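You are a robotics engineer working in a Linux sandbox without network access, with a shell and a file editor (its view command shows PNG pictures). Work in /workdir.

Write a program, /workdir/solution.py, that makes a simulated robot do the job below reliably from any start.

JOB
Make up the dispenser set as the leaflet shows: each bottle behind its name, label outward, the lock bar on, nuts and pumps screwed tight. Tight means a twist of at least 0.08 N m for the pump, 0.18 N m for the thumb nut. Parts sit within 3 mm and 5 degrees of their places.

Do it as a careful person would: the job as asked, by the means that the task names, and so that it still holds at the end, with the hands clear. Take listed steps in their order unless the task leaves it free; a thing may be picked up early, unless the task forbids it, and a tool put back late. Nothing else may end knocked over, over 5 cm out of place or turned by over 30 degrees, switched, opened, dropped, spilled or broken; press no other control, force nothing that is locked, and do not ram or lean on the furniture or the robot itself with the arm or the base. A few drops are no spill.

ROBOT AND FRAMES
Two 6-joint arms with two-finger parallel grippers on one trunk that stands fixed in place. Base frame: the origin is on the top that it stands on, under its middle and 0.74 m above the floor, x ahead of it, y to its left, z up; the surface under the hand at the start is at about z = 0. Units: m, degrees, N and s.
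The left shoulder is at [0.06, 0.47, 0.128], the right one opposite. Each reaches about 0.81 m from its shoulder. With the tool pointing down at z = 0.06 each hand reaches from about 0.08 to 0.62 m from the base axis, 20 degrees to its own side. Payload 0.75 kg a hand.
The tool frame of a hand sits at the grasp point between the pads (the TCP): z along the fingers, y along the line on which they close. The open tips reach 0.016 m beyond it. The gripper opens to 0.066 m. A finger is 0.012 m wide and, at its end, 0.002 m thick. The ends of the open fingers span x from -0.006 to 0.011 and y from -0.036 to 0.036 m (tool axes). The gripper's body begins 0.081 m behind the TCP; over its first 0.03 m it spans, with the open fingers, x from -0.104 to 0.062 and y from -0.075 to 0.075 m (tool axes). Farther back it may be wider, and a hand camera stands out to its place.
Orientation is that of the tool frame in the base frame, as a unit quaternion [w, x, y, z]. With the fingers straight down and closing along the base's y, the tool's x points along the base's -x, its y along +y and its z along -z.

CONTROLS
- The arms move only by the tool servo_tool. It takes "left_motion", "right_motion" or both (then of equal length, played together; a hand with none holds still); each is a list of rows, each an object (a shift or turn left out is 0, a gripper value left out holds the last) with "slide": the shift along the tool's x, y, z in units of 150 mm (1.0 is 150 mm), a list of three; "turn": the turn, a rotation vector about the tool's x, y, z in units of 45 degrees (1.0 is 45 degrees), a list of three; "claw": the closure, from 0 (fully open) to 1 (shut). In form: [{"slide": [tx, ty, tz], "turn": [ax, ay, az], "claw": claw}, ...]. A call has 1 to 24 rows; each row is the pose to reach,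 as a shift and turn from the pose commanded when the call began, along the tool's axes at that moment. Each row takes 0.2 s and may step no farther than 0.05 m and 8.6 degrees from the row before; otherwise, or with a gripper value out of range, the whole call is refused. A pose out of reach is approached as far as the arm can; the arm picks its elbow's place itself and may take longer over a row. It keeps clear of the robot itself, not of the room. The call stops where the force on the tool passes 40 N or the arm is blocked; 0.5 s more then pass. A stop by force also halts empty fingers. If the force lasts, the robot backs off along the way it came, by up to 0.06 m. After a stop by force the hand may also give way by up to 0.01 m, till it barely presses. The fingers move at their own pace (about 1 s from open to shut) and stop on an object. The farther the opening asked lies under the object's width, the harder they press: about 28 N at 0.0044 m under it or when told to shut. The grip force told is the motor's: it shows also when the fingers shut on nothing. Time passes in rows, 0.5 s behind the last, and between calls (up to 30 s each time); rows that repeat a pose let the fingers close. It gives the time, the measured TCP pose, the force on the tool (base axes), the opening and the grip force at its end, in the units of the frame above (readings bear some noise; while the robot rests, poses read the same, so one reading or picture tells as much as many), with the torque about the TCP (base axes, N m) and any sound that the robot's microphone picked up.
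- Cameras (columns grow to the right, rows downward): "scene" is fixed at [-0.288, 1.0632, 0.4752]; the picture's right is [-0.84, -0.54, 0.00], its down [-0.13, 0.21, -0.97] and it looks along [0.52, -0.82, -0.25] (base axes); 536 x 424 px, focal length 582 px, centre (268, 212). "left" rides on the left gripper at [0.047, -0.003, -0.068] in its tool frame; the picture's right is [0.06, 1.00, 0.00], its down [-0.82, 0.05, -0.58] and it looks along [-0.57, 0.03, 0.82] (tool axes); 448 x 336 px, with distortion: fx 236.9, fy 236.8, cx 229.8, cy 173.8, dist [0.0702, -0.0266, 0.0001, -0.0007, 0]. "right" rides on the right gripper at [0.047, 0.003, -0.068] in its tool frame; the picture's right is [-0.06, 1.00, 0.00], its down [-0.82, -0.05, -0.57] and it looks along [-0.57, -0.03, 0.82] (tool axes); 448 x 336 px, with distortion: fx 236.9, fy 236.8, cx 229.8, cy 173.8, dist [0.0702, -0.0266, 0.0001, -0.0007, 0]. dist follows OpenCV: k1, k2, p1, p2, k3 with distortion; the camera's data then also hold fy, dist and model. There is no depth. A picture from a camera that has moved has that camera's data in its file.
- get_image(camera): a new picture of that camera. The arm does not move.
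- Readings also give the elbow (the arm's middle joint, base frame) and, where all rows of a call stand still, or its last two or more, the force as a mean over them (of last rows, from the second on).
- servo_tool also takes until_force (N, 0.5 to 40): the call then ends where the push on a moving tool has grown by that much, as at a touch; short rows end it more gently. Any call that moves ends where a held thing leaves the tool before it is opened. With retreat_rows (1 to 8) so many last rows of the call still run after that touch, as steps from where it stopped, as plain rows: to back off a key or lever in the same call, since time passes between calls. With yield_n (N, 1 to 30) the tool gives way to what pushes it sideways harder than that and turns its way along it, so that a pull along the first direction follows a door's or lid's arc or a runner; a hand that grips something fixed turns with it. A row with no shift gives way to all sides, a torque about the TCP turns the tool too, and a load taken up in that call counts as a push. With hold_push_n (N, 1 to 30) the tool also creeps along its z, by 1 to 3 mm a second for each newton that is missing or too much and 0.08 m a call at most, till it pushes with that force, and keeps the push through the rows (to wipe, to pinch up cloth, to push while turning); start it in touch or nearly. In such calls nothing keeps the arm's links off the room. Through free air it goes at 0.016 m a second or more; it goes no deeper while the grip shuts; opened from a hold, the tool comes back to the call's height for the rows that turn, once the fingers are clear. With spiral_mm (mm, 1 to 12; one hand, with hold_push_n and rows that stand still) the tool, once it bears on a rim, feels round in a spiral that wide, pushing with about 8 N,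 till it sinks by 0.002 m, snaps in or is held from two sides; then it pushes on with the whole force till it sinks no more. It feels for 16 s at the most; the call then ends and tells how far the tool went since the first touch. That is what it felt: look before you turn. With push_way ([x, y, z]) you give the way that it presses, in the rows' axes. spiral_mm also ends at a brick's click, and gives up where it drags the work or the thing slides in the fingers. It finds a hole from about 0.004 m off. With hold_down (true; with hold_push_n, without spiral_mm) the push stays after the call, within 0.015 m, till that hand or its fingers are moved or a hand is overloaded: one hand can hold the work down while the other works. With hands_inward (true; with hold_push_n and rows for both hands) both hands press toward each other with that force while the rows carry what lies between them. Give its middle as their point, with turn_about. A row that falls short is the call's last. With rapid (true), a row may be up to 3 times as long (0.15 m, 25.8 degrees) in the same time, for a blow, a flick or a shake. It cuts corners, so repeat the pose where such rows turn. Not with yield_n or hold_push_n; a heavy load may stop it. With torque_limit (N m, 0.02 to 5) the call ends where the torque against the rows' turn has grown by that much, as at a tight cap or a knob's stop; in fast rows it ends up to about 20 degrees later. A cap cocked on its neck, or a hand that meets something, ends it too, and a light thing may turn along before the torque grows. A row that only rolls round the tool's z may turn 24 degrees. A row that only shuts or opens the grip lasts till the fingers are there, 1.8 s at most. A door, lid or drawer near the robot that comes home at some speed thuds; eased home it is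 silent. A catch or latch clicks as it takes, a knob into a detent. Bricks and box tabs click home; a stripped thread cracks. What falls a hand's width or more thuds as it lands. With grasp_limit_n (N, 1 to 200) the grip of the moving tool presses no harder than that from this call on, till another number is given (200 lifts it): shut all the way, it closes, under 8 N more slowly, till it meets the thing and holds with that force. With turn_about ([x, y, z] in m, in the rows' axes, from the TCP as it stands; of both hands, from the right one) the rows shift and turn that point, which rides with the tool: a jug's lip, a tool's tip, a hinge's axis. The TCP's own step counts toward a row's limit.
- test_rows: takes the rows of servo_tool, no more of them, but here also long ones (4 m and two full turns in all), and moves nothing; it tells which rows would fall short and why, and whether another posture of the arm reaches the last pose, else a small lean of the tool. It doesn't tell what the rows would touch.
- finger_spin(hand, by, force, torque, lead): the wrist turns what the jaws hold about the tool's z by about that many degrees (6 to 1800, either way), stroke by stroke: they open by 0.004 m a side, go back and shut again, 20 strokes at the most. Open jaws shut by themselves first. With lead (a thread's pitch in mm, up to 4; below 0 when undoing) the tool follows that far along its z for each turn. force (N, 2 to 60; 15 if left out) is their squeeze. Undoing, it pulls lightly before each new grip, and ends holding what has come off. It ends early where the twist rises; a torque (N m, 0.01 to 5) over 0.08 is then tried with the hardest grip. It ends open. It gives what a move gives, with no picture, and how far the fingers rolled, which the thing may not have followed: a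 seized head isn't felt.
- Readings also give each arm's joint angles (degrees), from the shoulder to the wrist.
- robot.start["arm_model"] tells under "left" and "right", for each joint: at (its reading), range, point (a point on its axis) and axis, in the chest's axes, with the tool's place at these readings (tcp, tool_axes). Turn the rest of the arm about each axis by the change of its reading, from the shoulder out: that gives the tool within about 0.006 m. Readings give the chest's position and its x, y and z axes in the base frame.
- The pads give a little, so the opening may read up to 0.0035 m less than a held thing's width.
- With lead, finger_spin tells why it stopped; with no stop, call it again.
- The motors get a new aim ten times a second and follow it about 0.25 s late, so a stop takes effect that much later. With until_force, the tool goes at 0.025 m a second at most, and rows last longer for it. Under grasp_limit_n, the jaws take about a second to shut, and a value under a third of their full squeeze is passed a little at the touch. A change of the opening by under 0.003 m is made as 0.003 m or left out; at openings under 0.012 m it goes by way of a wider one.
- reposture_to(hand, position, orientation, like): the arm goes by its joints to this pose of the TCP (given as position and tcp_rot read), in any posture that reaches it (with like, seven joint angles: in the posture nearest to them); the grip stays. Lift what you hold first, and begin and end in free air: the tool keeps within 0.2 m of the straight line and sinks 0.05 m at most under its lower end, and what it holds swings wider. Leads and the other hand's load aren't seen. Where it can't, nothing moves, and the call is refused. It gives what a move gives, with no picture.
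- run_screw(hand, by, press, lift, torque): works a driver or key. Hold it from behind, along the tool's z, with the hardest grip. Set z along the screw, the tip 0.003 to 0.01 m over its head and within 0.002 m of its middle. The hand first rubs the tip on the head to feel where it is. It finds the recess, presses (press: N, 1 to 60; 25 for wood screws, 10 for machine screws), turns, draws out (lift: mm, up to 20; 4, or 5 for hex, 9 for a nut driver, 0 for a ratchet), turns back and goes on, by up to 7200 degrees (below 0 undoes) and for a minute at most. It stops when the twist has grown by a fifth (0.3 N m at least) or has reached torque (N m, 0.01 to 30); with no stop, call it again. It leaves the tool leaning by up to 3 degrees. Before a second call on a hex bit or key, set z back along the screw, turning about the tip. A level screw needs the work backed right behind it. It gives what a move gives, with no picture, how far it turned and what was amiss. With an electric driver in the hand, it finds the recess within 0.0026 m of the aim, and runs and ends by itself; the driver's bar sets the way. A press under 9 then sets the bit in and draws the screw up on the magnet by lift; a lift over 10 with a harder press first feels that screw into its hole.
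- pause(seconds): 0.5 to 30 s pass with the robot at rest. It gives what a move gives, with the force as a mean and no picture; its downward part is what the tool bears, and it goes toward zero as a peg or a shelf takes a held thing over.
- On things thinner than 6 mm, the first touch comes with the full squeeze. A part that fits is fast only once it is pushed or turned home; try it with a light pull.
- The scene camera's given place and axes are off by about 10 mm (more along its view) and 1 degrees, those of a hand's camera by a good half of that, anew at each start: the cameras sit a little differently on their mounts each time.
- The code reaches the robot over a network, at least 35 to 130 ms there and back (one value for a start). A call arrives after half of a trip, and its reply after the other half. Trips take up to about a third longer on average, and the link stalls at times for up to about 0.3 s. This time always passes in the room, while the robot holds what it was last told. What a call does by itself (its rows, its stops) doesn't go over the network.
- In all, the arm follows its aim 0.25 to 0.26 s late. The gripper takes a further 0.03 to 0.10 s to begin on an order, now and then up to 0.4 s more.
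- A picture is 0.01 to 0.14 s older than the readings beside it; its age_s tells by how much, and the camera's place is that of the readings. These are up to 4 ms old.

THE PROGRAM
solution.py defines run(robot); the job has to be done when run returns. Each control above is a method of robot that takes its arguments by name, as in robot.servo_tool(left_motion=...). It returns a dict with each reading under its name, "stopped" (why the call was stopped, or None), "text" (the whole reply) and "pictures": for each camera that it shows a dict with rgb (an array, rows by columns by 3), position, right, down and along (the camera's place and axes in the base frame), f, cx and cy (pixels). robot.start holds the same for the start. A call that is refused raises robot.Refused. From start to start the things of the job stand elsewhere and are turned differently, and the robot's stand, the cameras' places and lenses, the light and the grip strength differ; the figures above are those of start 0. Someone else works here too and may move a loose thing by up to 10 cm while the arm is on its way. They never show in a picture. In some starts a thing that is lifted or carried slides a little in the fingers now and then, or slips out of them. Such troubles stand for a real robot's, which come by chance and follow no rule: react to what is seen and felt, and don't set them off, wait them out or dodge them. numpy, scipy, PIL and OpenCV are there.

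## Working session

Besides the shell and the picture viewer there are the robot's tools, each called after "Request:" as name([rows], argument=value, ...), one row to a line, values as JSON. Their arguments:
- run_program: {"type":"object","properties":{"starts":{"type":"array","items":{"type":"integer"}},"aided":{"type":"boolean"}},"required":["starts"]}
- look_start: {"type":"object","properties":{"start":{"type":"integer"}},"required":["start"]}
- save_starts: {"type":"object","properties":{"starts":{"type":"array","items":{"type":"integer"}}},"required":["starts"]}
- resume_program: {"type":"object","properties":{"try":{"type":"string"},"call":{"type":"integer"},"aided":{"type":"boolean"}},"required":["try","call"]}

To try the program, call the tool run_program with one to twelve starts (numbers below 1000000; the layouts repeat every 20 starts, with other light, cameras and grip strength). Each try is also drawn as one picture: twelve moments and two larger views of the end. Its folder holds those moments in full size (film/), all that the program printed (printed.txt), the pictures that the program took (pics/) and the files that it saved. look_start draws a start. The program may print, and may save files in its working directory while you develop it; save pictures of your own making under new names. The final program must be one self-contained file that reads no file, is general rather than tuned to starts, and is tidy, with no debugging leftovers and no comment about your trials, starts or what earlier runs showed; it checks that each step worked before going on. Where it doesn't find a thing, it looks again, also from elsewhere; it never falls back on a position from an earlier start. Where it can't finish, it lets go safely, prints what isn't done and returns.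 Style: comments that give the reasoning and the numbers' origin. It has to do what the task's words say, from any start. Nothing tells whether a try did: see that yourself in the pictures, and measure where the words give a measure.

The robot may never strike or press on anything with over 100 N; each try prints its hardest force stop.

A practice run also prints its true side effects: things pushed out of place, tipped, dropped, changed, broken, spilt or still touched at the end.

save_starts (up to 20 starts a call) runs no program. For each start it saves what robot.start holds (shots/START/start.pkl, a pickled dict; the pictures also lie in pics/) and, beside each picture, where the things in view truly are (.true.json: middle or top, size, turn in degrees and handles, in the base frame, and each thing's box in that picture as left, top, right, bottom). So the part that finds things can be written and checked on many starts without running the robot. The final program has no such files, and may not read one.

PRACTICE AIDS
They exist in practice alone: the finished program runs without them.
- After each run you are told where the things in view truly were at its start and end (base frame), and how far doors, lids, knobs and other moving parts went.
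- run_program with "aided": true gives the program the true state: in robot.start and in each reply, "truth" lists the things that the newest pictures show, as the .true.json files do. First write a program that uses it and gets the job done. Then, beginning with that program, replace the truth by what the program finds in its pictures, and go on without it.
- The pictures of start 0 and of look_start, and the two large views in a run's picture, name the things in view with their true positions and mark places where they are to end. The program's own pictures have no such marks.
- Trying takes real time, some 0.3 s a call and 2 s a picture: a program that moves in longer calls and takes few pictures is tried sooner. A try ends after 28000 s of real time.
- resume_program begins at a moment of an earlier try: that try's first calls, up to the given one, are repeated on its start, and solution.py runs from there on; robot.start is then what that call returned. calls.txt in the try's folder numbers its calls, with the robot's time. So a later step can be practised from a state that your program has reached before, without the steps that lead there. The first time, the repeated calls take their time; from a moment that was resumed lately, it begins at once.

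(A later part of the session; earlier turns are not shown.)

```bash
cd /workdir; cat dev/s60_scene.py dev/s70_moves.py
```

```text
# ---------------------------------------------------------------- looking

# The fingers leave the upper half of a hand's picture free. This ray (tool axes)
# goes through the middle of that half.
EYE = mm(47, 0, -68)
SIGHT = np.array([-np.sin(17 * DEG), 0, np.cos(17 * DEG)])
# A fixed sample of errors, by which the poses that a part is likely to have are tried.
DRAWS = np.random.default_rng(0).standard_normal((1500, 6))
DRAWS[0] = 0


class Rest:
    """A way in which a part can lie: on a level of this height, or (None) on whatever it
    has fallen on; tipped and rolled by so many degrees; height (mm) and tilt so sure."""

    def __init__(self, kind, level=None, tilt=0, roll=0, sure=None):
        at = pose(turn=(tilt * DEG, 0, 0)) @ upright(0, 0, 0, roll * DEG)
        self.shape = kind.whole if tilt else kind.shape
        self.level, self.period = level, 2 * np.pi if tilt % 180 else kind.period
        # Its pose with its middle over the origin, and its lowest point on that.
        self.at = shifted(at, -np.r_[carry(at, kind.middle)[:2], carry(at, self.shape.skin)[:, 2].min()])
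        height, slant = sure or ((2.5, 0.5) if level is not None else (5, 7))
        back = adjoint(inverse(at))
        self.spread = back @ spread_of((20, 20, height), (slant, slant, 20)) @ back.T


# How each part is laid out on its tray, and the ways in which it can come to lie after a fall.
USUAL = {BOTTLE: [Rest(BOTTLE, TRAY_FLOOR - 2 * MM)], BAR: [Rest(BAR, 20 * MM)],
         NUT: [Rest(NUT, TRAY_FLOOR - MM)], PUMP: [Rest(PUMP, RACK_TOP)],
         RACK: [Rest(RACK, TRAY_FLOOR, sure=(1, 0.5))]}
FALLEN = {BOTTLE: [Rest(BOTTLE, tilt=t) for t in (0, 90, 70, 110)],
          BAR: USUAL[BAR] + [Rest(BAR, tilt=t) for t in (0, 18)],
          NUT: [Rest(NUT, tilt=t) for t in (0, 45, 90, 135, 180)],
          PUMP: [Rest(PUMP)] + [Rest(PUMP, tilt=t, roll=r) for t in (70, 90, 108, 130) for r in (-80, 80)]}


class Scene:
    """The arms and the parts, and the means to find the parts in pictures."""

    def __init__(self, robot):
        self.belief = belief = Belief()
        self.left, self.right = self.arms = [Arm(robot, side, belief) for side in ("left", "right")]
        self.stand = Thing(belief, "stand", STAND, None)
        self.bottles = [Thing(belief, name + " bottle", BOTTLE, colour) for name, colour in
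                        (("shampoo", "green"), ("conditioner", "white"), ("body wash", "orange"))]
        self.bar = Thing(belief, "lock bar", BAR, "red wood")
        self.nuts = [Thing(belief, "thumb nut", NUT, "brass") for _ in range(2)]
        self.pumps = [Thing(belief, "pump", PUMP, "black") for _ in range(3)]
        self.rack = Thing(belief, "pump rack", RACK, "pine")
        self.things = [self.stand, *self.bottles, self.bar, *self.nuts, *self.pumps, self.rack]
        note("scene", scene=self)  #DEV

    def find_camera(self, view):
        """Find how the camera sits on the hand from the outline of the fingers."""
        arm, masked = view.arm, view.free
        view.free, view.maps = view.whole, {}
        expected, spread, _ = self.belief.between(arm.camera, arm.fingers)
        shape, steps = fingers(arm.opening), np.arange(-16, 17, 2) * MM
        starts = view.search(shape, [(expected, list(itertools.product(steps, repeat=3)))], best=4)
        fit = max((view.fit(shape, at, spread, 10, expected) for at in starts), key=lambda f: f.match)
        view.free, view.maps = masked, {}
        note("fit", view=view, name="fingers", shape=shape, fit=fit, ok=fit.match > 0.6)  #DEV
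        if fit.match > 0.6:
            self.belief.learn(arm.camera, arm.fingers, fit)
        return fit.match > 0.6

    def join(self, thing):
        """Make a part that sits in its place one shape with the stand. The stand
        alone is soon hidden, and all edges together give a surer fit."""
        thing.put(self.stand, thing.goal, spread_of(0.7, 1))
        thing.known, thing.placed = False, True
        parts = [Group([part.kind.shape], part.goal) for part in self.things if part.placed]
        self.stand.kind = Kind([STAND.shape, *parts], STAND.heart / MM, 2 * np.pi)

    def screens(self, thing):
        """The other parts, as what may hide this one (in its frame)."""
        back = inverse(thing.pose)
        return [Group([other.kind.shape], back @ other.pose, shows=False)
                for other in self.things if other.known and other is not thing]

    def judge(self, view, thing, starts, reach, colour=None, prior=None):
        """Fit the thing from each of these poses. Returns the best fit, rated from 0 to 1 by its
        edges and how far it lies from what was expected. In a search, where its colour is
        given, that counts too, and so does the share of it that is in sight."""
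        expected, spread = prior or self.belief.between(view.arm.camera, thing)[:2]
        screens = Group(self.screens(thing) + [Mark(np.empty((0, 9)))])
        shape = Group([thing.shape, screens])
        fits = [view.fit(shape, at, spread, reach, expected) for at in starts]
        for fit in fits:
            off = six(inverse(expected) @ fit.at)
            fit.surprise = off @ np.linalg.solve(spread, off)       # 6 on average if all is well
            fit.rating = fit.match * fit.count / (fit.count + 4) / (1 + (fit.surprise / 50) ** 2)
            if colour:
                eye, heart, skin = inverse(fit.at)[:3, 3], thing.kind.heart, thing.shape.skin[::7]
                fit.share, count = view.share(colour, carry(fit.at, heart[~screens.hides(eye, heart)]))
                fit.shown = (view.in_view(carry(fit.at, skin))[1] & ~screens.hides(eye, skin)).mean()
                # A label covers up to half of a bottle.
                fit.rating *= (min(1, fit.share / 0.55) if count > 2 else 0.8) * min(1, 0.5 + fit.shown)
                if thing.shape is PUMP.whole:   # a shadow is black too, but has no tube
                    tube = TUBE_LINE[~screens.hides(eye, TUBE_LINE)]
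                    share, count = view.share("white", carry(fit.at, tube))
                    fit.tube = share, count  #DEV
                    fit.rating *= min(1, 0.5 + share) if count > 2 else 0.8
            fit.shape = shape  #DEV
        return max(fits, key=lambda fit: fit.rating)

    def refit(self, view, thing):
        """The best fit of the thing among the poses that it is likely to have."""
        expected, spread, _ = self.belief.between(view.arm.camera, thing)
        skin = thing.kind.shape.skin
        skin = skin[view.in_view(carry(expected, skin))[1]]
        starts = [expected]
        if len(skin) >= 10:
            # The factor is taken from the last row up, so that a turn brings its shift along.
            root = np.linalg.cholesky(spread[::-1, ::-1])[::-1, ::-1]
            skin = skin[::len(skin) // 8]
            pixels = [view.project(carry(expected @ unsix(root @ d), skin)) for d in DRAWS[:20]]
            blur = np.std(pixels, axis=0).max()
            if blur > 2.5:      # px; the fit alone might then settle on the wrong edges
                draws = DRAWS[:int(25 * blur ** 2), :3]
                shifts = 1.4 * draws @ (expected[:3, :3] @ root[:3, :3]).T
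                turns = DRAWS[:3 if thing.kind is NUT else 16, 3:]
                turned = [expected @ unsix(1.2 * root[:, 3:] @ turn) for turn in turns]
                starts += view.search(thing.shape, [(at, shifts) for at in turned], best=4)
        fit = self.judge(view, thing, starts, 10)
        # The inner edge of a bevel makes an outline too, as of the same thing farther off.
        sight = unit(carry(fit.at, thing.kind.middle))
        way = sight @ fit.at[:3, :3]
        if thing.kind.size < 0.15 and way @ spread[:3, :3] @ way > (1.5 * MM) ** 2:
            nearer = [shifted(fit.at, -share * length(fit.at[:3, 3]) * sight) for share in (0.03, 0.07)]
            return max(fit, self.judge(view, thing, nearer, 3), key=lambda fit: fit.rating)
        return fit

    def track(self, view, thing, least=0.5, fit=None):
        """Look for the thing where it should be, and learn from what is seen."""
        fit = fit or self.refit(view, thing)
        note("fit", view=view, name=thing.name, shape=fit.shape, fit=fit, ok=fit.rating > least, thing=thing)  #DEV
        if fit.rating > least:
            self.belief.learn(view.arm.camera, thing, fit)
        return fit.rating > least

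    def supports(self, rest, near, radius, step):
        """Places within radius of near at which a part can lie in this way."""
        steps = np.arange(-radius, radius, step)
        level = TRAY_FLOOR / 2 if rest.level is None else rest.level
        places = np.array([(near[0] + x, near[1] + y, level) for x in steps for y in steps])
        if rest.level is None:      # it may also have come to lie on another part
            skin = np.vstack([carry(t.pose, t.kind.shape.skin) for t in self.things if t.known])
            skin = skin[np.argsort(-skin[:, 2])]
            tops = skin[np.unique(np.floor(skin[:, :2] / (6 * MM)), axis=0, return_index=True)[1]]
            places = np.vstack([places, tops[np.abs(tops[:, :2] - near[:2]).max(1) < radius]])
        return places

    def candidates(self, view, thing, rest, near, radius):
        """Poses in the room, within radius of near, at which the picture may show the thing."""
        kind, back = thing.kind, inverse(view.pose)
        middle = carry(rest.at, kind.middle)
        # Steps of 4 px in place, and as much at the thing's ends in turn.
        step = np.clip(4 * length(carry(back, np.r_[near[:2], middle[2]])) / view.f[0], 2 * MM, 6 * MM)
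        places = self.supports(rest, near, radius, step)
        if thing.colour:
            places = places[view.near(thing.colour, carry(back, places + middle), 0.2)]
        reach = np.linalg.norm(carry(rest.at, rest.shape.skin)[:, :2], axis=1).max()
        yaws = np.linspace(0, rest.period, int(rest.period * reach / (2 * step)) + 1, endpoint=False)
        # The outline changes with the view, so it is worked out anew for each cell.
        cells = np.floor((places - np.r_[near[:2], 0]) / max(0.06, 2 * reach) + 0.5)
        trials = []
        for cell in np.unique(cells, axis=0):
            here = places[(cells == cell).all(1)]
            for yaw in yaws:
                at = back @ upright(*here.mean(0), yaw) @ rest.at
                shifts = (here - here.mean(0)) @ back[:3, :3].T
                if rest.shape is PUMP.whole:
                    shifts = shifts[view.near("white", carry(at, TUBE_LINE.mean(0)) + shifts, 0.1)]
                trials += [(at, shifts)] if len(shifts) else []
        found = view.search(rest.shape, trials, best=6 if rest.level is None else 14)
        return [view.pose @ at for at in found]

    def find(self, view, thing, rests, near, radius, least=0.55):
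        """Look for the thing anywhere within radius of near, resting in one of these ways."""
        best, before, known = (least, None, None, None), thing.pose, thing.known
        thing.known = False
        for rest in rests:
            for at in self.candidates(view, thing, rest, near, radius):
                thing.put(None, at, rest.spread)
                fit = self.judge(view, thing, [inverse(view.pose) @ at], 12, thing.colour)
                if fit.rating > best[0] and self.vacant(thing, view.pose @ fit.at):
                    best = fit.rating, fit, at, rest
        _, fit, at, rest = best
        if fit:
            thing.put(None, at, rest.spread)
            self.belief.learn(view.arm.camera, thing, fit)
        else:       # it may only be hidden
            thing.put(None, before, spread_of(5, (1, 1, 3)))
        thing.known = known or bool(fit)
        note("fit", view=view, name="find " + thing.name, shape=fit and fit.shape, fit=fit, ok=bool(fit), thing=thing)  #DEV
        return bool(fit)

    def follow(self, thing, at, spread, views):
        """Fit a guess of the thing's pose in one picture after another. Returns how much they
        speak for it, their fits, and the pose and its covariance after all of them."""
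        fits = []
        for view in views:
            thing.put(None, at, spread)
            expected = inverse(view.pose) @ at
            fits.append(self.judge(view, thing, [expected], 12, thing.colour, (expected, spread)))
            at = view.pose @ fits[-1].at
            # The cameras' poses agree with each other to about 2 mm.
            spread = np.linalg.inv(np.linalg.inv(spread) + fits[-1].info) + spread_of(2, 3)
        # Chance edges give a rating of about 0.4, and what is out of sight tells nothing.
        return sum((fit.rating - 0.4) * fit.shown for fit in fits), fits, at, spread

    def examine(self, thing, views, near, radius):
        """Search the first of these pictures for the thing, lying in any way, and take the
        guess that all of them fit best. Tells how many of them bear that out."""
        loose = spread_of(5, 6)
        guesses = [(thing.pose, loose)]
        if thing.goal is not None:
            guesses.append((self.stand.pose @ thing.goal, loose))
        thing.known = False
        guesses += [(at, rest.spread) for rest in FALLEN[thing.kind]
                    for at in self.candidates(views[0], thing, rest, near, radius)]
        firsts = sorted((self.follow(thing, *guess, views[:1]) for guess in guesses), key=lambda f: -f[0])
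        likely = [at for _, _, at, _ in firsts if self.vacant(thing, at)][:12]
        _, fits, at, spread = max((self.follow(thing, at, loose, views[::-1]) for at in likely),
                                  key=lambda result: result[0], default=(0, [], guesses[0][0], loose))
        thing.put(None, at, spread)
        note("examine", views=views, fits=fits[::-1], thing=thing)  #DEV
        return sum(fit.rating > 0.48 and fit.shown > 0.5 for fit in fits)

    def vacant(self, thing, at):
        """Whether the thing can be at this pose: not in the top, nor where another of its kind is.
        Two nuts, the smallest parts, cannot be nearer to each other than 0.026 m."""
        return carry(at, thing.kind.skin)[:, 2].min() > -0.03 and all(
            length(carry(at, thing.kind.middle) - other.middle) > 0.024 for other in self.things
            if (other.known or other.placed) and other.kind is thing.kind)

    def clearance(self, T, opening, but=None):
        """How near a hand at T comes to the mast and to the known parts, but for one."""
        return hand_clearance(carry(inverse(T), self.obstacles(but)), opening)

    def obstacles(self, but=None):
        """Points on the mast and on the known parts, but for one."""
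        parts = [thing for thing in self.things if thing.known and thing is not but]
        return np.vstack([MAST.skin] + [carry(part.pose, part.kind.skin) for part in parts])


def vantage(point, heading, distance, lean=0.0):
    """The hand's pose from which its camera sees this point from so far off."""
    T = hand_pose((0, 0, 0), heading, lean)
    return shifted(T, point - carry(T, EYE + distance * SIGHT))


# ---------------------------------------------------------------- getting about

HEADINGS = np.arange(0, 360, 15) * DEG


class Worker(Scene):
    """Moves that keep clear of the parts, and looks from where they can be seen."""

    def other(self, arm):
        return self.right if arm is self.left else self.left

    def ceiling(self, arm, *poses):
        """The height at which the hand with what it holds, turned as it is or as in these
        poses, passes 0.02 m over everything."""
        parts = [thing for thing in self.things if thing.known and thing is not arm.held]
        tops = [carry(part.pose, part.kind.skin)[:, 2].max() for part in parts]
        # Parts not seen yet are no higher than a pump in its rack, lost ones than a pump on a neck.
        lost = any(thing.touched and not (thing.known or thing.placed) for thing in self.things)
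        tops.append(0.175 if lost else RACK_TOP + 0.04)
        load = [carry(arm.held.at, arm.held.kind.skin)] if arm.held else []
        points = np.vstack([TIPS, CORNERS, *load])
        return max(tops) + max(-(points @ T[2, :3]).min() for T in (arm.pose, *poses)) + 0.02

    def travel(self, arm, T, opening=None):
        """Go up, across and down to T; the other arm first gets out of the way."""
        if not self.other(arm).parked:
            self.park(self.other(arm))
        self.cross(arm, T, opening)

    def cross(self, arm, T, opening=None):
        height = self.ceiling(arm, T)
        tip = arm.held.at[:3, 3] if arm.held else (0, 0, 0)
        ends = [arm.aloft(end, height, tip) for end in (arm.pose, T) if end[2, 3] < height - 0.004]
        arm.go(*ends, T, opening=opening)

    def park(self, arm):
        """Wait high over the arm's own tray."""
        self.cross(arm, hand_pose((0.33, arm.sign * 0.32, max(0.24, self.ceiling(arm))), 0))

    def vantages(self, arm, point, heading, distance, lean=0.0):
        """Poses in reach and in the clear from which to see a point, the best first."""
        height = self.ceiling(arm)
        for extra in (0, 12 * DEG, 24 * DEG):
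            for turn in (0, 20, -20, 45, -45, 70, -70):
                T = vantage(point, heading + turn * DEG, distance, lean + extra)
                if T[2, 3] < height and (arm.held or self.clearance(T, GAPE) < 0.03):
                    T = raised(T, height)
                if arm.solve(T) is not None:
                    yield T

    def look_at(self, arm, point, heading, distance, lean=0.0):
        """A picture of a point from about this heading, or None if it is out of sight."""
        for T in self.vantages(arm, point, heading, distance, lean):
            self.travel(arm, T)
            return arm.view()
        return None

    def outward(self, arm, point):
        """The heading from the arm's shoulder to a point."""
        return heading_of(point - arm.joints.shoulder)
```

```bash
cd /workdir; cat dev/s50_arm.py dev/s84_hands.py
```

```text
# ---------------------------------------------------------------- arms

JOINTS = [0, 1, 3, 4, 5, 6]     # the third of the seven listed joints is fixed
SLIDE, TURN = 0.15, 45 * DEG    # the units of a row
GAPE = 66 * MM
ROLL = 160 * DEG                # how far the last joint is turned either way, of 175 degrees
DOWN = pose(turn=(0, np.pi, 0))
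PADS = mm(2.5, 0, 0)            # the line midway between the fingertips, in the tool's frame
PINCH = mm(2.5, 0, 12)          # the point on it at which they bear
# The corners of the fingertips, and those of the gripper's body, rail and camera.
TIPS = mm(*itertools.product((-2.5, 7.5), (-1, 1), (16,)))
CORNERS = mm(*itertools.product((-110, 35), (-28, 28), (-88,)),
             *itertools.product((-16, 16), (-77, 77), (-79,)), (68, 0, -83), (63, 0, -72))
WRIST = (0, 0, -0.2)            # where the last three axes meet, in the tool's frame
# Upper arm and forearm span 0.604 m when straight; the arm still tracks well at 0.599.
STRETCH = 0.598
# A wall stands 0.08 m beyond the right shoulder, and elbow and wrist are 0.07 m wide.
ELBOW_LIMIT = -0.497
# Friction leaves a joint short of its aim, whichever way it came. The figures are 0.7 of
# that play, since too much allowance would make a correction overshoot.
PLAY = np.array([0.1, 0.38, 0.38, 0.1, 0.1, 0.35]) * DEG
# How far each joint gives under a load, per N m.
GIVE = np.array([0, 1.0, 0.5, 1.5, 1.5, 0]) * DEG
# How far the aims of shoulder and elbow lie off per N m that their motors strain.
STRAIN = np.array([0, 0.53, 0.53, 0, 0, 0]) * DEG
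# What joint zeros alone leave unexplained of the hand's true pose.
WANDER = spread_of((1.5, 1.5, 2.0), 0.3)


def hand_pose(position, heading, lean=0.0):
    """Fingers down, the camera looking toward heading, the tips leant that way."""
    return upright(*position, heading) @ pose(turn=(0, -lean, 0)) @ DOWN


def lean_of(T):
    """How far the fingers are from pointing straight down."""
    return np.pi - tilt_of(T)


def shifted(T, shift):
    return pose(shift) @ T


def raised(T, height):
    """The pose moved straight up to this height, if it is lower."""
    return shifted(T, UP * max(0, height - T[2, 3]))


def fingers(opening):
    """The outline of both fingers in the tool's frame, as the hand's camera sees it."""
    rows = []
    for s in (-1, 1):
        def at(x, y, z):
            return mm(x, 0, z) + (0, s * (opening / 2 + y * MM), 0)
        rows += [stroke(at(7.35, 0, 16), at(-2.35, 0, 16), (0, s, 0)),
                 stroke(at(7.35, 2, 16), at(13.7, 16.1, -16), (-1, 0, 0)),
                 stroke(at(-2.35, 0, 16), at(-15.2, 3.5, -20), (0, s, 0))]
    return Group([Mark(np.vstack(rows), (0, 0, -1))])


def finger_hulls(opening):
    """Points whose hull takes in a finger, with 1 mm to spare, for each finger."""
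    hull = mm((6.2, -0.8, 17), (6.2, 4, 17), (-4.6, -0.8, 17), (-4.6, 4, 17), (14.5, -0.8, -24),
              (14.5, 22, -24), (-19, 3, -24), (-19, 22, -24), (17, -0.8, -38), (17, 50, -30),
              (-35, 3, -60), (-35, 50, -60)) + (0, opening / 2, 0)
    return hull, hull * (1, -1, 1)


def hand_clearance(points, opening):
    """About how near these points (tool frame) come to the hand, whose outline is
    as the other hand's camera shows it."""
    x, y, z = points[:, 0], np.abs(points[:, 1]), points[:, 2]
    back = np.clip(16 * MM - z, 0, 66 * MM)     # the fingers thicken behind their tips
    out = y - opening / 2
    finger = np.max([z - 16 * MM, 0.95 * (x - 7.5 * MM - 0.33 * back), 0.95 * (-2.5 * MM - 0.37 * back - x),
                     0.09 * back - out, 0.9 * (out - 2 * MM - 0.44 * back)], axis=0)
    rail = np.max([z + 79 * MM, np.abs(x) - 16 * MM, y - 77 * MM], axis=0)
    body = np.max([z + 88 * MM, x - 35 * MM, -110 * MM - x, y - 28 * MM], axis=0)
    camera = np.linalg.norm(points - mm(52, 0, -83), axis=1) - 16 * MM
    return np.min([finger, rail, body, camera], initial=1.0)


class Joints(Frame):
    """The tool's frame as the joints place it; its errors are the joints' zeros."""

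    def __init__(self, belief, model, chest):
        # The hand is read 2 to 6 degrees wrong, most of which lies in the wrist's light joints.
        super().__init__(belief, spread=np.diag((np.array([2, 0.7, 0.7, 4, 2, 2.5]) * DEG) ** 2))
        self.zeros = np.zeros(6)
        self.model_angles = np.array(model["at"])[JOINTS] * DEG
        self.limits = np.array(model["range"])[JOINTS] * DEG
        self.limits[4, 0] = 12 * DEG    # with a straight wrist, small moves would spin the forearm
        self.points = np.array(model["point"])[JOINTS] + chest
        self.axes = [unit(model["axis"][j]) for j in JOINTS]
        turn = Rotation.from_matrix(np.array(model["tool_axes"]).T).as_rotvec()
        self.model_tool = pose(np.array(model["tcp"]) + chest, turn)
        self.shoulder = self.points[1]
        self.angles = self.model_angles

    @property
    def sense(self):
        """Whether the last joint counts with (1) or against (-1) a turn about the tool's z."""
        return np.sign(self.axes[5] @ self.model_tool[:3, 2])

    def forward(self, angles):
        """The tool's pose, its motion (in its axes) with each joint, and the joints' places."""
        T, axes, points = np.eye(4), np.empty((6, 3)), np.empty((6, 3))
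        for j, angle in enumerate(angles - self.model_angles):
            axes[j], points[j] = T[:3, :3] @ self.axes[j], carry(T, self.points[j])
            step = pose(turn=self.axes[j] * angle)
            step[:3, 3] = self.points[j] - step[:3, :3] @ self.points[j]
            T = T @ step
        T = T @ self.model_tool
        back = T[:3, :3].T
        return T, np.vstack([back @ np.cross(axes, T[:3, 3] - points).T, back @ axes.T]), points

    def rightmost(self, angles):
        """The least y of elbow and wrist."""
        return self.forward(angles)[2][2:5, 1].min()

    def guess(self, T):
        """Angles to solve from: elbow up, the waist facing the wrist, the roll about right."""
        def bearings(T):
            return np.array([heading_of(carry(T, WRIST) - self.shoulder), heading_of(T[:3, 0])])

        swing, turn = bearings(T) - bearings(self.model_tool)
        waist = self.model_angles[0] + self.axes[0][2] * swing
        roll = self.model_angles[5] + self.axes[5][2] * (turn - swing)
        return np.array([waist, 0.3, 1.2, 0, 1.6, roll])

    def backward(self, T, angles):
        """The angles nearest to these that bring the tool to T, or None."""
        for _ in range(25):
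            now, J, _ = self.forward(angles)
            error = six(inverse(now) @ T)
            if np.abs(error).max() < 1e-5:
                return angles
            step = np.linalg.solve(J.T @ J + 1e-6 * np.eye(6), J.T @ error)
            angles = angles + step / max(1, np.abs(step).max() / 0.5)
        return None

    def local(self):
        return self.forward(self.angles + self.zeros)[:2]

    def correct(self, change):
        self.zeros = self.zeros + change


class Arm:
    """One arm, moved to true poses: joint zeros, sag and play are allowed for."""

    def __init__(self, robot, side, belief):
        self.robot, self.side, start = robot, side, robot.start
        self.sign = 1 if side == "left" else -1
        self.joints = Joints(belief, start["arm_model"][side], np.array(start["chest position"]))
        self.hand = Frame(belief, self.joints, spread=WANDER)
        self.take(start)
        self.read_then = self.read()
        self.told_mount = inverse(self.read_then) @ View(start["pictures"][side]).told
        # The camera sits about 5 mm and half a degree off its given place.
        self.camera = Frame(belief, self.hand, self.told_mount, spread_of(4.5, 0.4))
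        self.fingers = Frame(belief, self.hand, spread=spread_of(0.5, 0.1))
        self.aim = self.joints.angles       # the angles last commanded
        self.adrift = False                 # whether those are only guessed
        self.sag = np.zeros(6)              # how far from its aim each joint rests, load aside
        self.held = None
        self.grasp = 0.0                    # the opening with which that was taken
        self.refuges = []                   # where to put it down if a step fails
        self.idle = [0.11, 0.11]            # N m that the last joint reads when it turns freely

    def take(self, reply):
        """Keep this arm's readings from a reply."""
        w, x, y, z = reply[self.side + "_tcp_rot"]
        T = pose(reply[self.side + "_position"], Rotation.from_quat([x, y, z, w]).as_rotvec())
        self.joints.angles = np.array(reply[self.side + "_joint angles"])[JOINTS] * DEG
        self.refine(T)
        self.opening = reply[self.side + "_opening"]
        self.squeeze = reply[self.side + "_finger_force"]
        self.force = np.array(reply[self.side + "_wrist_force"])

    def refine(self, T):
        """A read pose is finer than the joint readings, which come in 0.1 degrees."""
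        angles = self.joints.backward(T, self.joints.angles)
        if angles is not None:
            self.joints.angles = angles

    def read(self):
        return self.joints.forward(self.joints.angles)[0]

    @property
    def pose(self):
        return self.hand.pose

    @property
    def parked(self):
        """Whether the hand is far enough to its own side to leave the stand to the other."""
        return self.sign * self.pose[1, 3] > 0.28

    def overreach(self, T):
        """How far the wrist would be beyond the arm's stretch."""
        return length(carry(T, WRIST) - self.joints.shoulder) - STRETCH

    def solve(self, T):
        """The readings at which the hand truly is at T, or None if it cannot get there."""
        if self.overreach(T) > 0:
            return None
        T = T @ inverse(self.hand.at)
        angles = self.joints.backward(T, self.joints.guess(T))
        if angles is None:
            return None
        angles = wrap(angles - self.joints.zeros)
        low, high = self.joints.limits.T
        if (angles < low + 3 * DEG).any() or (angles > high - 3 * DEG).any():
            return None
        return angles if self.joints.rightmost(angles) > ELBOW_LIMIT else None

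    def eased(self, T, pivot=(0, 0, 0)):
        """T, leant about a point (tool axes) just enough to bring it within reach."""
        pivot = carry(T, pivot)
        axis = unit(np.cross(pivot - self.joints.shoulder, UP))
        for lean in np.arange(0, 31, 0.5) * DEG:
            leant = pose(pivot, axis * lean) @ pose(-pivot) @ T
            if self.overreach(leant) <= 0:
                return leant
        return T

    def outwards(self, T):
        """T and poses ever farther from the shoulder, for which the elbow folds back less."""
        out = unit((T[:3, 3] - self.joints.shoulder) * (1, 1, 0))
        return (shifted(T, way * out) for way in np.arange(0, 0.1, 0.004))

    def aloft(self, T, height, pivot=(0, 0, 0)):
        """A pose in reach that is at least so high, and as nearly over T as can be."""
        T = self.eased(raised(T, height), pivot)
        return next((P for P in self.outwards(T) if self.solve(P) is not None), T)

    def skirting(self, T, angles, limit):
        """A pose on the way (near these angles), moved out till the elbow keeps to a limit."""
        for P in self.outwards(T):
            angles = self.joints.backward(P, angles)
            if angles is None or self.joints.rightmost(angles) > limit - 1 * MM:
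                return P
        return T

    def hanging(self, angles):
        """How far the aim has to lie beyond these angles for the joints to rest at them."""
        T, J, _ = self.joints.forward(angles)
        return self.sag + GIVE * (self.held.kind.weight if self.held else 0) * (T[2, :3] @ J[:3])

    def call(self, control, **options):
        """Run a control and keep its readings. Rows count from the commanded pose, and
        after a stop or a row that fell short that is no longer known."""
        try:
            reply = getattr(self.robot, control)(**options)
        except self.robot.Refused as refusal:
            self.aim, self.adrift = self.joints.angles + self.hanging(self.joints.angles), True
            raise Trouble(f"the robot refused a move: {refusal}")
        self.take(reply)
        reply["halted"] = reply["stopped"] or next((key for key in reply if "out of reach" in key), None)
        if reply["halted"] or "hold_push_n" in options:
            self.aim, self.adrift = self.joints.angles + self.hanging(self.joints.angles), True
        return reply

    def relax(self):
        """Take the strain off the arm by aiming, in absolute terms, at where it is."""
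        before, aim = self.aim, self.joints.angles + self.hanging(self.joints.angles)
        T = self.joints.forward(aim)[0]
        x, y, z, w = Rotation.from_matrix(T[:3, :3]).as_quat().tolist()
        try:
            reply = self.call("reposture_to", hand=self.side, position=T[:3, 3].tolist(),
                              orientation=[w, x, y, z], like=np.insert(aim / DEG, 2, 0).tolist())
            if not reply["halted"]:
                self.aim, self.adrift = aim, False
        except Trouble:     # refused, so the same has to be done by rows
            a = self.joints.forward(before)[0]
            self.aim = before
            self.play_rows([a @ unsix(s * six(inverse(a) @ T)) for s in (0.25, 0.5, 0.75, 1)], aim)

    def slacken(self):
        """In free air, shift the aim till the motors no longer strain against the joints' friction.
        They do so with up to 10 N, which would creep the stand along when the hand turns on it."""
        T, J, _ = self.joints.forward(self.joints.angles)
        force = self.force @ T[:3, :3]
        aim = self.aim + STRAIN * (np.r_[force, np.cross(WRIST, force)] @ J)
        was = self.force, self.pose  #DEV
        self.play_rows([self.joints.forward(aim)[0]], aim)
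        note("slacken", before=was[0], after=self.force, moved=((self.pose - was[1])[:3, 3] / MM).round(1))  #DEV

    def play_rows(self, poses, aim, opening=None, **options):
        """Command these read poses, the last of which has the angles aim."""
        start = self.joints.forward(self.aim)[0]
        for first in range(0, len(poses), 24):
            rows, turn = [], np.zeros(3)
            for T in poses[first:first + 24]:
                step = six(inverse(start) @ T)
                # Past half a turn the rotation vector has to go on, not flip.
                if step[3:] @ turn < 0 and length(turn) > 2:
                    step[3:] *= 1 - 2 * np.pi / length(step[3:])
                turn = step[3:]
                rows.append({"slide": (step[:3] / SLIDE).tolist(), "turn": (turn / TURN).tolist()})
                if opening is not None:
                    rows[-1]["claw"] = float(np.clip(1 - opening / GAPE, 0, 1))
            self.aim, start = aim, T
            reply = self.call("servo_tool", **{self.side + "_motion": rows}, **options)
            if reply["halted"]:
                break
< truncated lines 309-360 >
...tries:
                return False
            self.go(T)
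            # In free air the hand never rests so high, and friction reads as 16 N at the most.
            if self.pose[2, 3] > T[2, 3] + 0.01 or length(self.force) > 24:
                raise Trouble(f"something is in the way of the {self.side} hand")
            self.sag += 0.6 * np.clip(self.solve(T) - self.joints.angles, -DEG, DEG)

    def stir(self, radii, sink, twist=0.0):
        """Circle three times about the commanded pose, the radius going from one value to
        the other, while sinking by so much; twist is a rocking about the upright."""
        start, s = self.joints.forward(self.aim)[0], np.arange(1, 23) / 22
        radius = np.interp(s, (0, 0.1, 0.95, 1), (0, *radii, 0))
        ways = np.c_[radius * np.cos(6 * np.pi * s), radius * np.sin(6 * np.pi * s), -sink * s]
        rocking = twist * np.sin(10 * np.pi * s)
        poses = [shifted(start @ pose(turn=(0, 0, rock)), way) for rock, way in zip(rocking, ways)]
        reply = self.play_rows(poses + poses[-1:], self.joints.backward(poses[-1], self.aim))
        if reply["halted"]:
            raise Trouble(f"the {self.side} arm was stopped: {reply['halted'][:80]}")

    @property
    def rolled(self):
        """The last joint's angle, counted the way that a screw is done up."""
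        return self.joints.sense * self.joints.angles[5]

    def roll(self, angle, pace=23 * DEG, press=0.0, **options):
        """Turn the last joint by so much, at pace a row as far as 22 rows allow, the hand
        first aiming deeper by press."""
        if self.adrift:
            self.relax()
        count = min(int(abs(angle) / pace) + 1, 22)
        turns = [angle * min(k / count, 1) for k in range(0 if press else 1, count + 2)]
        rows = [{"slide": [0, 0, press / SLIDE], "turn": [0, 0, float(turn / TURN)]} for turn in turns]
        self.aim = self.joints.backward(self.joints.forward(self.aim)[0] @ pose((0, 0, press)), self.aim)
        self.aim[5] += self.joints.sense * angle
        return self.call("servo_tool", **{self.side + "_motion": rows}, **options)

    def roll_range(self):
        """Between which angles the hand can roll where it is; the mast may be in the way."""
        ends = []
        for end in (-ROLL, ROLL):
            turns = np.linspace(0, end - self.rolled, 25)
            rows = [{"turn": [0, 0, float(turn / TURN)]} for turn in turns[1:]]
            short = re.search(r"rows? (\d+)", self.robot.test_rows(**{self.side + "_motion": rows})["text"])
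            ends.append(self.rolled + turns[max(int(short[1]) - 3, 0) if short else -1])
        return ends

    def set_fingers(self, opening):
        """Open or shut the fingers, and wait for them."""
        self.play_rows([self.joints.forward(self.aim)[0]], self.aim, opening)

    def view(self, picture=None):
        """A picture from the hand's camera, the fingers masked."""
        view = View(picture or self.robot.get_image(camera=self.side)["pictures"][self.side])
        self.refine(view.told @ inverse(self.told_mount))
        # The wander is alike in poses within about 0.2 m and 140 degrees of each other.
        moved = six(inverse(self.read_then) @ self.read())
        apart = length(moved[:3]) ** 2 / 0.2 ** 2 + length(moved[3:]) ** 2 / 2.5 ** 2
        self.hand.fade(np.exp(-apart / 2 - 0.005), WANDER)
        self.read_then = self.read()
        view.arm, view.pose = self, self.camera.pose
        view.whole = view.free.copy()
        for hull in finger_hulls(self.opening):
            view.cover(carry(inverse(self.camera.at), hull))
        note("view", view=view)  #DEV
        return view


# ---------------------------------------------------------------- taking and carrying

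GLIMPSE = 0.35      # from close by the stand is half in shadow, and a true fit may be rated this low


def grip_at(x, z, heading):
    """A hand's pose, in a part's frame, with the point between its pads at x, 0, z."""
    return hand_pose((x, 0, z), heading) @ pose(-PADS)


class Handling(Searching):
    """Taking parts, watching them in the hand, and fitting them into their places."""

    def room(self, thing, at, grip):
        """How much room the open hand has on its way to this grip, with the thing at a pose."""
        T, kind = at @ grip, thing.kind
        tips = TIPS * (1, kind.opening / 2 / MM, 1)
        # The tips may come down flush with the thing's foot; the body has to pass a tray's rim.
        gap = min(carry(T, tips)[:, 2].min() - carry(at, kind.shape.skin)[:, 2].min() + 4 * MM,
                  carry(T, CORNERS)[:, 2].min() - 15 * MM,
                  hand_clearance(carry(inverse(grip), kind.skin), kind.opening) + 4 * MM)
        if gap < 0:
            return -1.0
        others = carry(inverse(T), self.obstacles(thing))
        return min(gap, *(hand_clearance(others + (0, 0, way), kind.opening) for way in (0, 0.04, 0.08)))

    def reaches(self, arm, T):
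        """Whether the arm gets to T from above, with 6 degrees of roll in hand for corrections."""
        way_in = T @ pose((0, 0, -0.08))
        rolled = [T @ pose(turn=(0, 0, turn * DEG)) for turn in (-6, 6)]
        needed = *rolled, arm.eased(way_in), arm.eased(raised(way_in, 0.24))
        return all(arm.solve(P) is not None for P in needed)

    def grasp(self, arm, thing):
        """Shut the fingers; the pads' give makes them read up to 3.5 mm less than the width."""
        arm.set_fingers(0)
        note("gripped", opening=arm.opening, squeeze=arm.squeeze)  #DEV
        if not -4.5 * MM < arm.opening - thing.kind.width < 2 * MM:
            raise Trouble(f"the fingers missed the {thing.name}")

    def pick(self, arm, thing, grip, height, refuges):
        """Take the thing with the hand at grip in its frame, looking twice on the way in, and
        lift it. If a step fails, it is to be put down at one of refuges; with none, where it lay."""
        def short_by(way):
            return arm.eased(thing.pose @ grip @ pose((0, 0, -way)))

        slanting = lean_of(short_by(0)) > 10 * DEG
        above = short_by(0.08) if slanting else arm.eased(raised(short_by(0), self.ceiling(arm)))
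        self.travel(arm, above, thing.kind.opening)
        for way in (0.03, 0):
            thing.loosen(spread_of(1.5, 1))     # what counts here is its place from this hand
            if not self.track(arm.view(), thing, 0.35):
                raise Trouble(f"the {thing.name} is no longer where it was seen")
            arm.go(short_by(way), pace=0.02)
            if slanting and way:    # a slanting hand hangs low, and its tips would stick on the top
                arm.settle(short_by(way), 3 * MM)
        lying = thing.pose
        if not thing.touched:
            thing.home, thing.touched = lying, True
        # Small parts are aimed at more finely, as they have to go onto a thread.
        arm.settle(short_by(0), (1.2 if thing.kind.width < 0.04 else 2) * MM)
        self.grasp(arm, thing)
        # The fingers centre the thing between them.
        at = thing.seen_from(arm.hand)
        at[1, 3] -= carry(at @ grip, PINCH)[1]
        thing.put(arm.hand, at, 0)
        arm.held, arm.grasp, arm.refuges = thing, arm.opening, list(refuges) or [lying]
        self.allow_slide(arm, (1.5, 0.5, 1.5), (4, 6, 4) if slanting else (1.5, 1.5, 2))
        # Unless it lies on its side, it may stand in a hole, and is drawn out along its axis.
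        way = lying[:3, 2] if tilt_of(lying) < 45 * DEG else UP
        lifts = [arm.eased(shifted(arm.pose, h * way), carry(at, (0, 0, -h))) for h in (height / 2, height)]
        arm.go(*lifts, pace=0.012)
        if arm.pose[2, 3] < lifts[1][2, 3] - 0.012:     # friction and sag take up to 0.008 m
            raise Trouble(f"the {thing.name} does not come up")
        self.check_hold(arm)

    def set_down(self, arm, at):
        """Put the held thing down at a pose, let go, and draw the hand back."""
        thing = arm.held

        def over(height):
            T = shifted(at, height * UP) @ inverse(thing.at)
            return arm.eased(T, carry(thing.at, thing.kind.middle))

        self.travel(arm, over(0.03))
        self.check_hold(arm)
        arm.settle(over(0.012), 3 * MM)
        arm.go(over(-4 * MM), pace=0.003)
        self.open_hand(arm, None, thing.kind.opening)
        thing.put(None, at, spread_of((4, 4, 1), 4))

    def put_away(self, arm):
        """Free the hand. Each time this fails, the next of the refuges has its turn."""
        arm.refuges.append(arm.refuges.pop(0))
        self.set_down(arm, arm.refuges[-1])

    def open_hand(self, arm, parent, opening):
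        """Let go of the held thing, which from now on rides with another frame."""
        arm.relax()
        arm.set_fingers(opening)
        arm.held.attach(parent, spread_of((2, 2, 3), 2))
        arm.held = None
        self.withdraw(arm)

    def withdraw(self, arm):
        """Go up over everything; an open hand first backs out along its fingers."""
        out = arm.pose @ pose((0, 0, 0 if arm.held or lean_of(arm.pose) < 10 * DEG else -0.06))
        arm.go(arm.aloft(out, 0), arm.aloft(out, self.ceiling(arm)), pace=0.02)

    def allow_slide(self, arm, shift, turn):
        """The held thing may have moved by so much (mm, degrees; tool axes) between the pads."""
        back = adjoint(inverse(arm.held.at) @ pose(PADS + mm(0, 0, 14)))
        arm.held.loosen(back @ spread_of(shift, turn) @ back.T)

    def check_hold(self, arm):
        """A picture, from which is learnt how the thing sits in the hand by now."""
        thing, view = arm.held, arm.view()
        if arm.opening < arm.grasp - 4 * MM:
            raise Trouble(f"the {thing.name} has slipped out of the fingers")
        self.allow_slide(arm, (0.2, 0.1, 0.3), 0.2)
        fit, steady = self.refit(view, thing), self.belief.cov.copy()
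        self.allow_slide(arm, (3, 0.3, 4), (0.7, 6, 1.5))
        slid = self.refit(view, thing)
        note("hold", steady=fit.rating, slid=slid.rating)  #DEV
        if slid.rating > fit.rating + 0.04:
            fit = slid
        else:
            self.belief.cov = steady
        self.track(view, thing, 0.35, fit)
        return view

    def hand_for(self, arm, goal, height=0.0, pivot=(0, 0, 0)):
        """The hand's pose that puts what it holds so high over a pose on the stand. If the
        hand has to lean for its reach, it does so about a pivot on the thing."""
        T = self.stand.pose @ shifted(goal, height * UP) @ inverse(arm.held.at)
        return arm.eased(T, carry(arm.held.at, pivot))

    def watch(self, arm):
        """Put the other hand where its camera sees the stand and the work from the side."""
        other = self.other(arm)
        across = wrap(yaw_of(self.stand.pose), np.pi) - other.sign * 90 * DEG
        for T in self.vantages(other, carry(self.stand.pose, (0, 0, 0.1)), across, 0.3, 35 * DEG):
            return self.cross(other, T)

    def measure(self, arm):
        """Look, with the other hand too if it is watching, and tell how far the held thing's
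        feet are from their places (stand axes)."""
        thing, other = arm.held, self.other(arm)
        arm.hand.loosen(spread_of(0.7, 0.2))    # in touch, the arm bends more than it reads
        seen = self.track_stand(self.check_hold(arm), GLIMPSE)
        if not seen and other.parked:
            self.watch(arm)
        if not other.parked:
            view = other.view()
            for hull in finger_hulls(arm.opening):
                view.cover(carry(arm.hand.seen_from(other.camera), hull))
            seen |= self.track_stand(view)
            self.track(view, thing)
        if not seen:
            raise Trouble("the stand is no longer where it was seen")
        return self.astray(thing)

    def astray(self, thing):
        """How far the thing's feet are from their places (stand axes)."""
        off = carry(thing.seen_from(self.stand), thing.kind.feet) - carry(thing.goal, thing.kind.feet)
        note("measure", off=(off * 1000).round(1), turn=(six(thing.seen_from(self.stand) @ inverse(thing.goal))[3:] / DEG).round(1))  #DEV
        return off

    def bring(self, arm, height):
        """Carry the held thing to this height over its place."""
        self.travel(arm, self.hand_for(arm, arm.held.goal, height))
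        self.watch(arm)
        self.measure(arm)

    def enter(self, arm, hover, rim, bevel, radii, twist=0.0):
        """Get the held thing past a rim that lies so far over its place. It will not slide
        on the flat, but off a bevel it does when stirred. So it is set down, and lifted
        again with a better aim unless it has landed within the bevel's width."""
        thing = arm.held
        # On touching, the soft arm splays outward by about 1 mm.
        splay = unit((self.stand.pose @ thing.goal)[:2, 3] - arm.joints.shoulder[:2])
        allowance = -1 * MM * splay @ self.stand.pose[:2, :3]
        for _ in range(10):
            aim = shifted(thing.goal, allowance * (1, 1, 0))
            arm.go(self.hand_for(arm, aim, hover + 4 * MM), pace=0.008)
            self.measure(arm)
            arm.settle(self.hand_for(arm, aim, hover), 1 * MM, carry(thing.at, thing.kind.feet), 5)
            arm.go(self.hand_for(arm, aim, rim - 5 * MM), pace=0.002)
            off = landing = self.measure(arm)
            if off[:, 2].max() > rim - 5 * MM and np.abs(off[:, :2]).max() < bevel:
                arm.stir(radii, 6 * MM, twist)
                off = self.measure(arm)
            if off[:, 2].max() < rim - 5 * MM and np.abs(off[:, :2]).max() < 4 * MM:
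                return
            allowance = np.clip(allowance - 0.6 * landing.mean(0), -4 * MM, 4 * MM)
        raise Trouble(f"the {thing.name} does not go in")

    def seat(self, arm):
        """Lower what has entered to its place; stirring frees it where it binds. Whether
        it is right down shows best once the hand is off it."""
        arm.go(self.hand_for(arm, arm.held.goal, -2 * MM), pace=0.004)
        for _ in range(3):
            if self.measure(arm)[:, 2].max() < 2.5 * MM:
                break
            arm.stir((3 * MM, 2 * MM), 4 * MM)

    def release(self, arm, opening):
        """Let go of what stands on the stand by now, go straight up, and look at it."""
        thing = arm.held
        self.open_hand(arm, self.stand, opening)
        arm.hand.loosen(WANDER)
        self.stand.loosen(NUDGE)
        seen = False
        for view in (self.other(arm).view(), arm.view()):
            seen |= self.track_stand(view) and self.track(view, thing)
        if not seen or not self.sits(thing):
            raise Trouble(f"the {thing.name} does not sit in its place")

    def sits(self, thing):
        """Whether a bottle or the bar is in its place; pockets and studs leave it under 1 mm of play."""
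        turned = six(inverse(thing.goal) @ thing.seen_from(self.stand))[3:]
        return (np.abs(self.astray(thing)) < mm(4, 4, 3)).all() and length(turned) < 6 * DEG
```

```bash
cd /workdir; cat dev/s85_salvage.py dev/s95_job.py dev/e31.py
```

```text
# ---------------------------------------------------------------- fallen parts
# A part on its side is taken with the hand slanting one way, and stood up with the
# hand slanting the other way. One that is upside down is first laid on its side.

class Salvage(Handling):
    """Taking a part in the usual way if that can be done, and else first standing it up."""

    def __init__(self, robot):
        super().__init__(robot)
        self.dice = np.random.default_rng(0)

    def slanting_grips(self, thing):
        """The ways to take a part as it lies, best first: arm, grip, and its lean on the part."""
        kind, found = thing.kind, []
        sides = {BOTTLE: HEADINGS[::6], BAR: HEADINGS[::12]}.get(kind, HEADINGS)
        places = BAR_GRIPS if kind is BAR else [0]
        for x, side, lean in itertools.product(places, sides, range(-175, 180, 10)):
            grip = hand_pose((x, 0, kind.waist), side, lean * DEG) @ pose(-PINCH)
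            T = thing.pose @ grip
            if lean_of(T) < 56 * DEG and abs(T[2, 1]) < 0.5:
                room = self.room(thing, thing.pose, grip)
                # Level fingers and a small lean on the part are best. A little chance
                # makes a second try go differently from a failed one.
                merit = min(room / MM, 8) - 6 * abs(T[2, 1]) - 0.05 * abs(lean) + self.dice.random()
                found += [(merit - 2 * arm.overreach(T), arm, grip, lean * DEG)
                          for arm in self.arms if room > -2 * MM and self.reaches(arm, T)]
        return [way[1:] for way in sorted(found, key=lambda way: -way[0])]

    def free_spots(self, thing):
        """Places to leave a part at, each with the room round it: where it came from, and
        the roomiest ones on the bare top in the left arm's reach."""
        others = self.obstacles(thing)

        def room(spot, points):
            return np.linalg.norm(points[:, :2] - spot[:2], axis=1).min(initial=1.0)

        spots = [np.array([x, y, 0]) for x in np.arange(0.14, 0.47, 0.04)
                 for y in np.arange(0.02, 0.19, 0.02)]
        spots = [(spot, min(room(spot, others), room(spot, self.trays) + 5 * MM)) for spot in spots
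                 if self.left.overreach(hand_pose(spot + 0.1 * UP, 0)) < -0.02]
        spots = sorted(spots, key=lambda spot: -min(spot[1], room(spot[0], others) / 2))[:12:2]
        if thing.kind is PUMP or thing.home is None:
            return spots
        return [(thing.home[:3, 3], room(thing.home[:3, 3], others))] + spots

    def placings(self, thing, grip, lean, standing, spots):
        """Poses in which a part so held may be left, standing or on its side."""
        if thing.kind is BAR:
            if standing and thing.home is not None:
                yield from (thing.home @ pose(turn=yaw * UP) for yaw in (0, np.pi))
            return
        if thing.kind is PUMP and standing:
            neck = self.stand.pose @ shifted(thing.goal, NECK_RIM * UP)
            yield from (neck @ pose(turn=yaw * UP) for yaw in HEADINGS if abs(lean) < 66 * DEG)
            return
        lean -= 0 if standing else np.sign(lean) * 90 * DEG
        # A nut rights itself from 35 degrees, so it may be let go before it is quite round.
        shorts = (0, 10, 20) if thing.kind is NUT else (0,)
        leans = [lean - np.sign(lean) * short * DEG for short in shorts]
        for lean, (spot, room), heading in itertools.product(leans, spots, HEADINGS[::2]):
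            at = hand_pose((0, 0, 0), heading, lean) @ inverse(grip)
            skin = carry(at, thing.kind.skin[::3])
            middle = (skin.min(0) + skin.max(0)) / 2
            # Laid across the arm's line, it can be taken again from either end.
            across = abs(np.sin(heading - self.outward(self.left, spot))) > 0.7
            fits = np.linalg.norm((skin - middle)[:, :2], axis=1).max() + 8 * MM < room
            if abs(lean) < 60 * DEG and fits and (standing or across):
                yield shifted(at, spot - np.r_[middle[:2], skin[:, 2].min()])

    def salvage(self, thing):
        """Move a part that cannot be taken as usual, if possible to stand where it can."""
        ways, spots = self.slanting_grips(thing), self.free_spots(thing)
        for standing, (arm, grip, lean) in itertools.product((True, False), ways):
            for at in self.placings(thing, grip, lean, standing, spots):
                # The thing will not lie in the hand just as planned, so some reach is kept spare.
                if (arm.overreach(at @ grip) < -0.01 and self.room(thing, at, grip) > 3 * MM
                        and self.reaches(arm, at @ grip)):
                    note("salvage", side=arm.side, lean=float(lean / DEG), hand=thing.pose @ grip, to=at, then=at @ grip, room=self.room(thing, thing.pose, grip), ways=len(ways))  #DEV
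                    self.pick(arm, thing, grip, 0.03, [at, thing.pose])
                    return self.put_away(arm)
        raise Trouble(f"there is no way to take the {thing.name}")

    def serves(self, arm, thing, grip):
        """Whether the arm can take the thing with this grip and also bring it to its goal."""
        here, there = thing.pose @ grip, self.stand.pose @ thing.goal @ grip
        return (lean_of(here) < 35 * DEG and self.room(thing, thing.pose, grip) > 2 * MM
                and self.reaches(arm, here) and self.reaches(arm, arm.eased(there)))

    def take(self, thing, arms, grips, height=0.03, refuges=()):
        """Lift the thing with the first arm and grip that serve, and tell which arm that is."""
        for arm, grip in itertools.product(arms, grips):
            if self.serves(arm, thing, grip):
                self.pick(arm, thing, grip, height, refuges)
                return arm
        self.salvage(thing)
        raise Trouble(f"the {thing.name} had to be moved first")


# ---------------------------------------------------------------- the job

class Job(ScrewWork):
    """The steps in their order, and what is done when one of them fails."""

    def raise_hands(self):
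        """Note what has been lost, let go of what is fixed, and go up."""
        for arm in self.arms:
            if arm.held or arm.squeeze > 5:
                arm.relax()
            if arm.held and arm.opening < arm.grasp - 4 * MM:
                arm.held.attach(None, 0)
                arm.held.known, arm.held = False, None
            if arm.held and self.caught(arm):
                self.leave_on_thread(arm)
            if arm.squeeze > 5 and not arm.held:
                arm.set_fingers(min(GAPE, arm.opening + 14 * MM))
            if arm.pose[2, 3] < self.ceiling(arm) - 0.015:
                self.withdraw(arm)

    def recover(self):
        """After a trouble: see where the stand is by now, and get both hands free."""
        self.raise_hands()
        if self.stand.known:
            self.survey_stand(self.right if self.left.held else self.left, self.stand.middle, 1)
        for arm in self.arms:
            if arm.held:
                self.put_away(arm)
        # The hands can lean to make up for 0.01 m of reach. Under the bar, the posts cannot be taken.
        begun = self.bottles[0].goal is not None
        if begun and not self.bar.placed and self.spare_reach(self.stand.pose) < -0.01:
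            self.bring_stand()

    def persist(self, step, *details):
        """Do a step, and try it again as long as that may help."""
        for attempt in range(10):
            try:
                if attempt:
                    self.recover()
                return step(*details)
            except Trouble as trouble:
                note("TROUBLE", text=str(trouble))  #DEV
                problem = trouble
        raise problem

    def place_stand(self):
        """Both hands look at the stand from three sides, which also gives their joints' zeros."""
        for arm in self.arms:
            self.survey_stand(arm, self.stand.middle if self.stand.known else MIDDLE, 3)
        self.bring_stand()

    def stand_back(self):
        """End with both hands empty and clear of the set."""
        self.raise_hands()
        for arm in self.arms:
            if arm.held:
                self.put_away(arm)
            if not arm.parked:
                self.park(arm)

    def steps(self):
        """The leaflet's steps in their order: what each is about, its method, and the arguments."""
        for arm in self.arms:
            yield f"finding the {arm.side} camera", self.calibrate, arm
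        yield "bringing the stand within reach", self.place_stand
        yield "reading the names", self.read_names
        for bottle in self.bottles:
            yield f"the {bottle.name}", self.set_bottle, bottle
        yield "the lock bar", self.set_bar
        for nut, end, which in zip(self.nuts, (-POST, POST), ("first", "second")):
            yield f"the {which} thumb nut", self.set_nut, nut, end
        for pump, bottle in zip(self.pumps, self.bottles):
            yield f"the pump of the {bottle.name}", self.set_pump, pump, bottle


def run(robot):
    """Do the steps as far as they can be done, and clear the hands in any case."""
    job = Job(robot)
    steps = list(job.steps())
    try:
        while steps:
            job.persist(*steps[0][1:])
            note("DONE", step=steps[0][0])  #DEV
            steps.pop(0)
        print("The dispenser set is made up.")
    except Trouble as trouble:
        print(f"Gave up, as {trouble}. Not done: {', '.join(step[0] for step in steps)}.")
    try:
        job.persist(job.stand_back)
    except Trouble as trouble:
        print(f"The hands are not clear, as {trouble}.")


# ---- injected drops: every part is let go once, at a random point of its first carry
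_play, _pick = Arm.play_rows, Handling.pick
_inject = dict(rng=None, done=set(), left=None, kinds=(NUT, PUMP, BAR), share=1.0)


def _pick_hook(self, arm, thing, *a):
    if _inject['rng'] is None:
        _inject['rng'] = np.random.default_rng(int(abs(arm.robot.start['left_position'][0]) * 1e4) + _SEED)
    _inject['left'] = None
    if id(thing) not in _inject['done'] and thing.kind in _inject['kinds']:
        _inject['done'].add(id(thing))
        way = length((self.stand.pose @ thing.goal)[:2, 3] - thing.pose[:2, 3]) + (0.24 if thing.kind in (BOTTLE, NUT, BAR) else 0.26)
        _inject['left'] = _inject['rng'].uniform(0.01, way)
    return _pick(self, arm, thing, *a)


def _play_hook(self, poses, aim, opening=None, **options):
    if self.held and _inject['left'] is not None and opening is None:
        at = self.joints.forward(self.aim)[0][:3, 3]
        for k, T in enumerate(poses):
            _inject['left'] -= length(T[:3, 3] - at); at = T[:3, 3]
            if _inject['left'] < 0:
                _inject['left'] = None
                k = max(k - 1, 0); first = k // 24 * 24
                if first:
                    _play(self, poses[:first], self.joints.backward(poses[first - 1], self.joints.angles))
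                part = poses[first:k + 3][:24]
                plain = self.call
                def call(control, **o):
                    for r in o[self.side + '_motion'][k - first:]:
                        r['claw'] = float(max(0, 1 - (self.opening + 0.012) / GAPE))
                    return plain(control, **o)
                self.call = call
                try:
                    _play(self, part, self.joints.backward(part[-1], self.joints.angles))
                finally:
                    del self.call
                say('INJECTED DROP', self.held.name, _p(self.held.pose))
                self.aim, self.adrift = self.joints.angles + self.hanging(self.joints.angles), True
                self.relax()
                reply = _play(self, [self.joints.forward(self.aim)[0]], self.aim, 0)
                reply['halted'] = 'injected'
                return reply
    return _play(self, poses, aim, opening, **options)


Arm.play_rows, Handling.pick = _play_hook, _pick_hook
_SEED = 0
```

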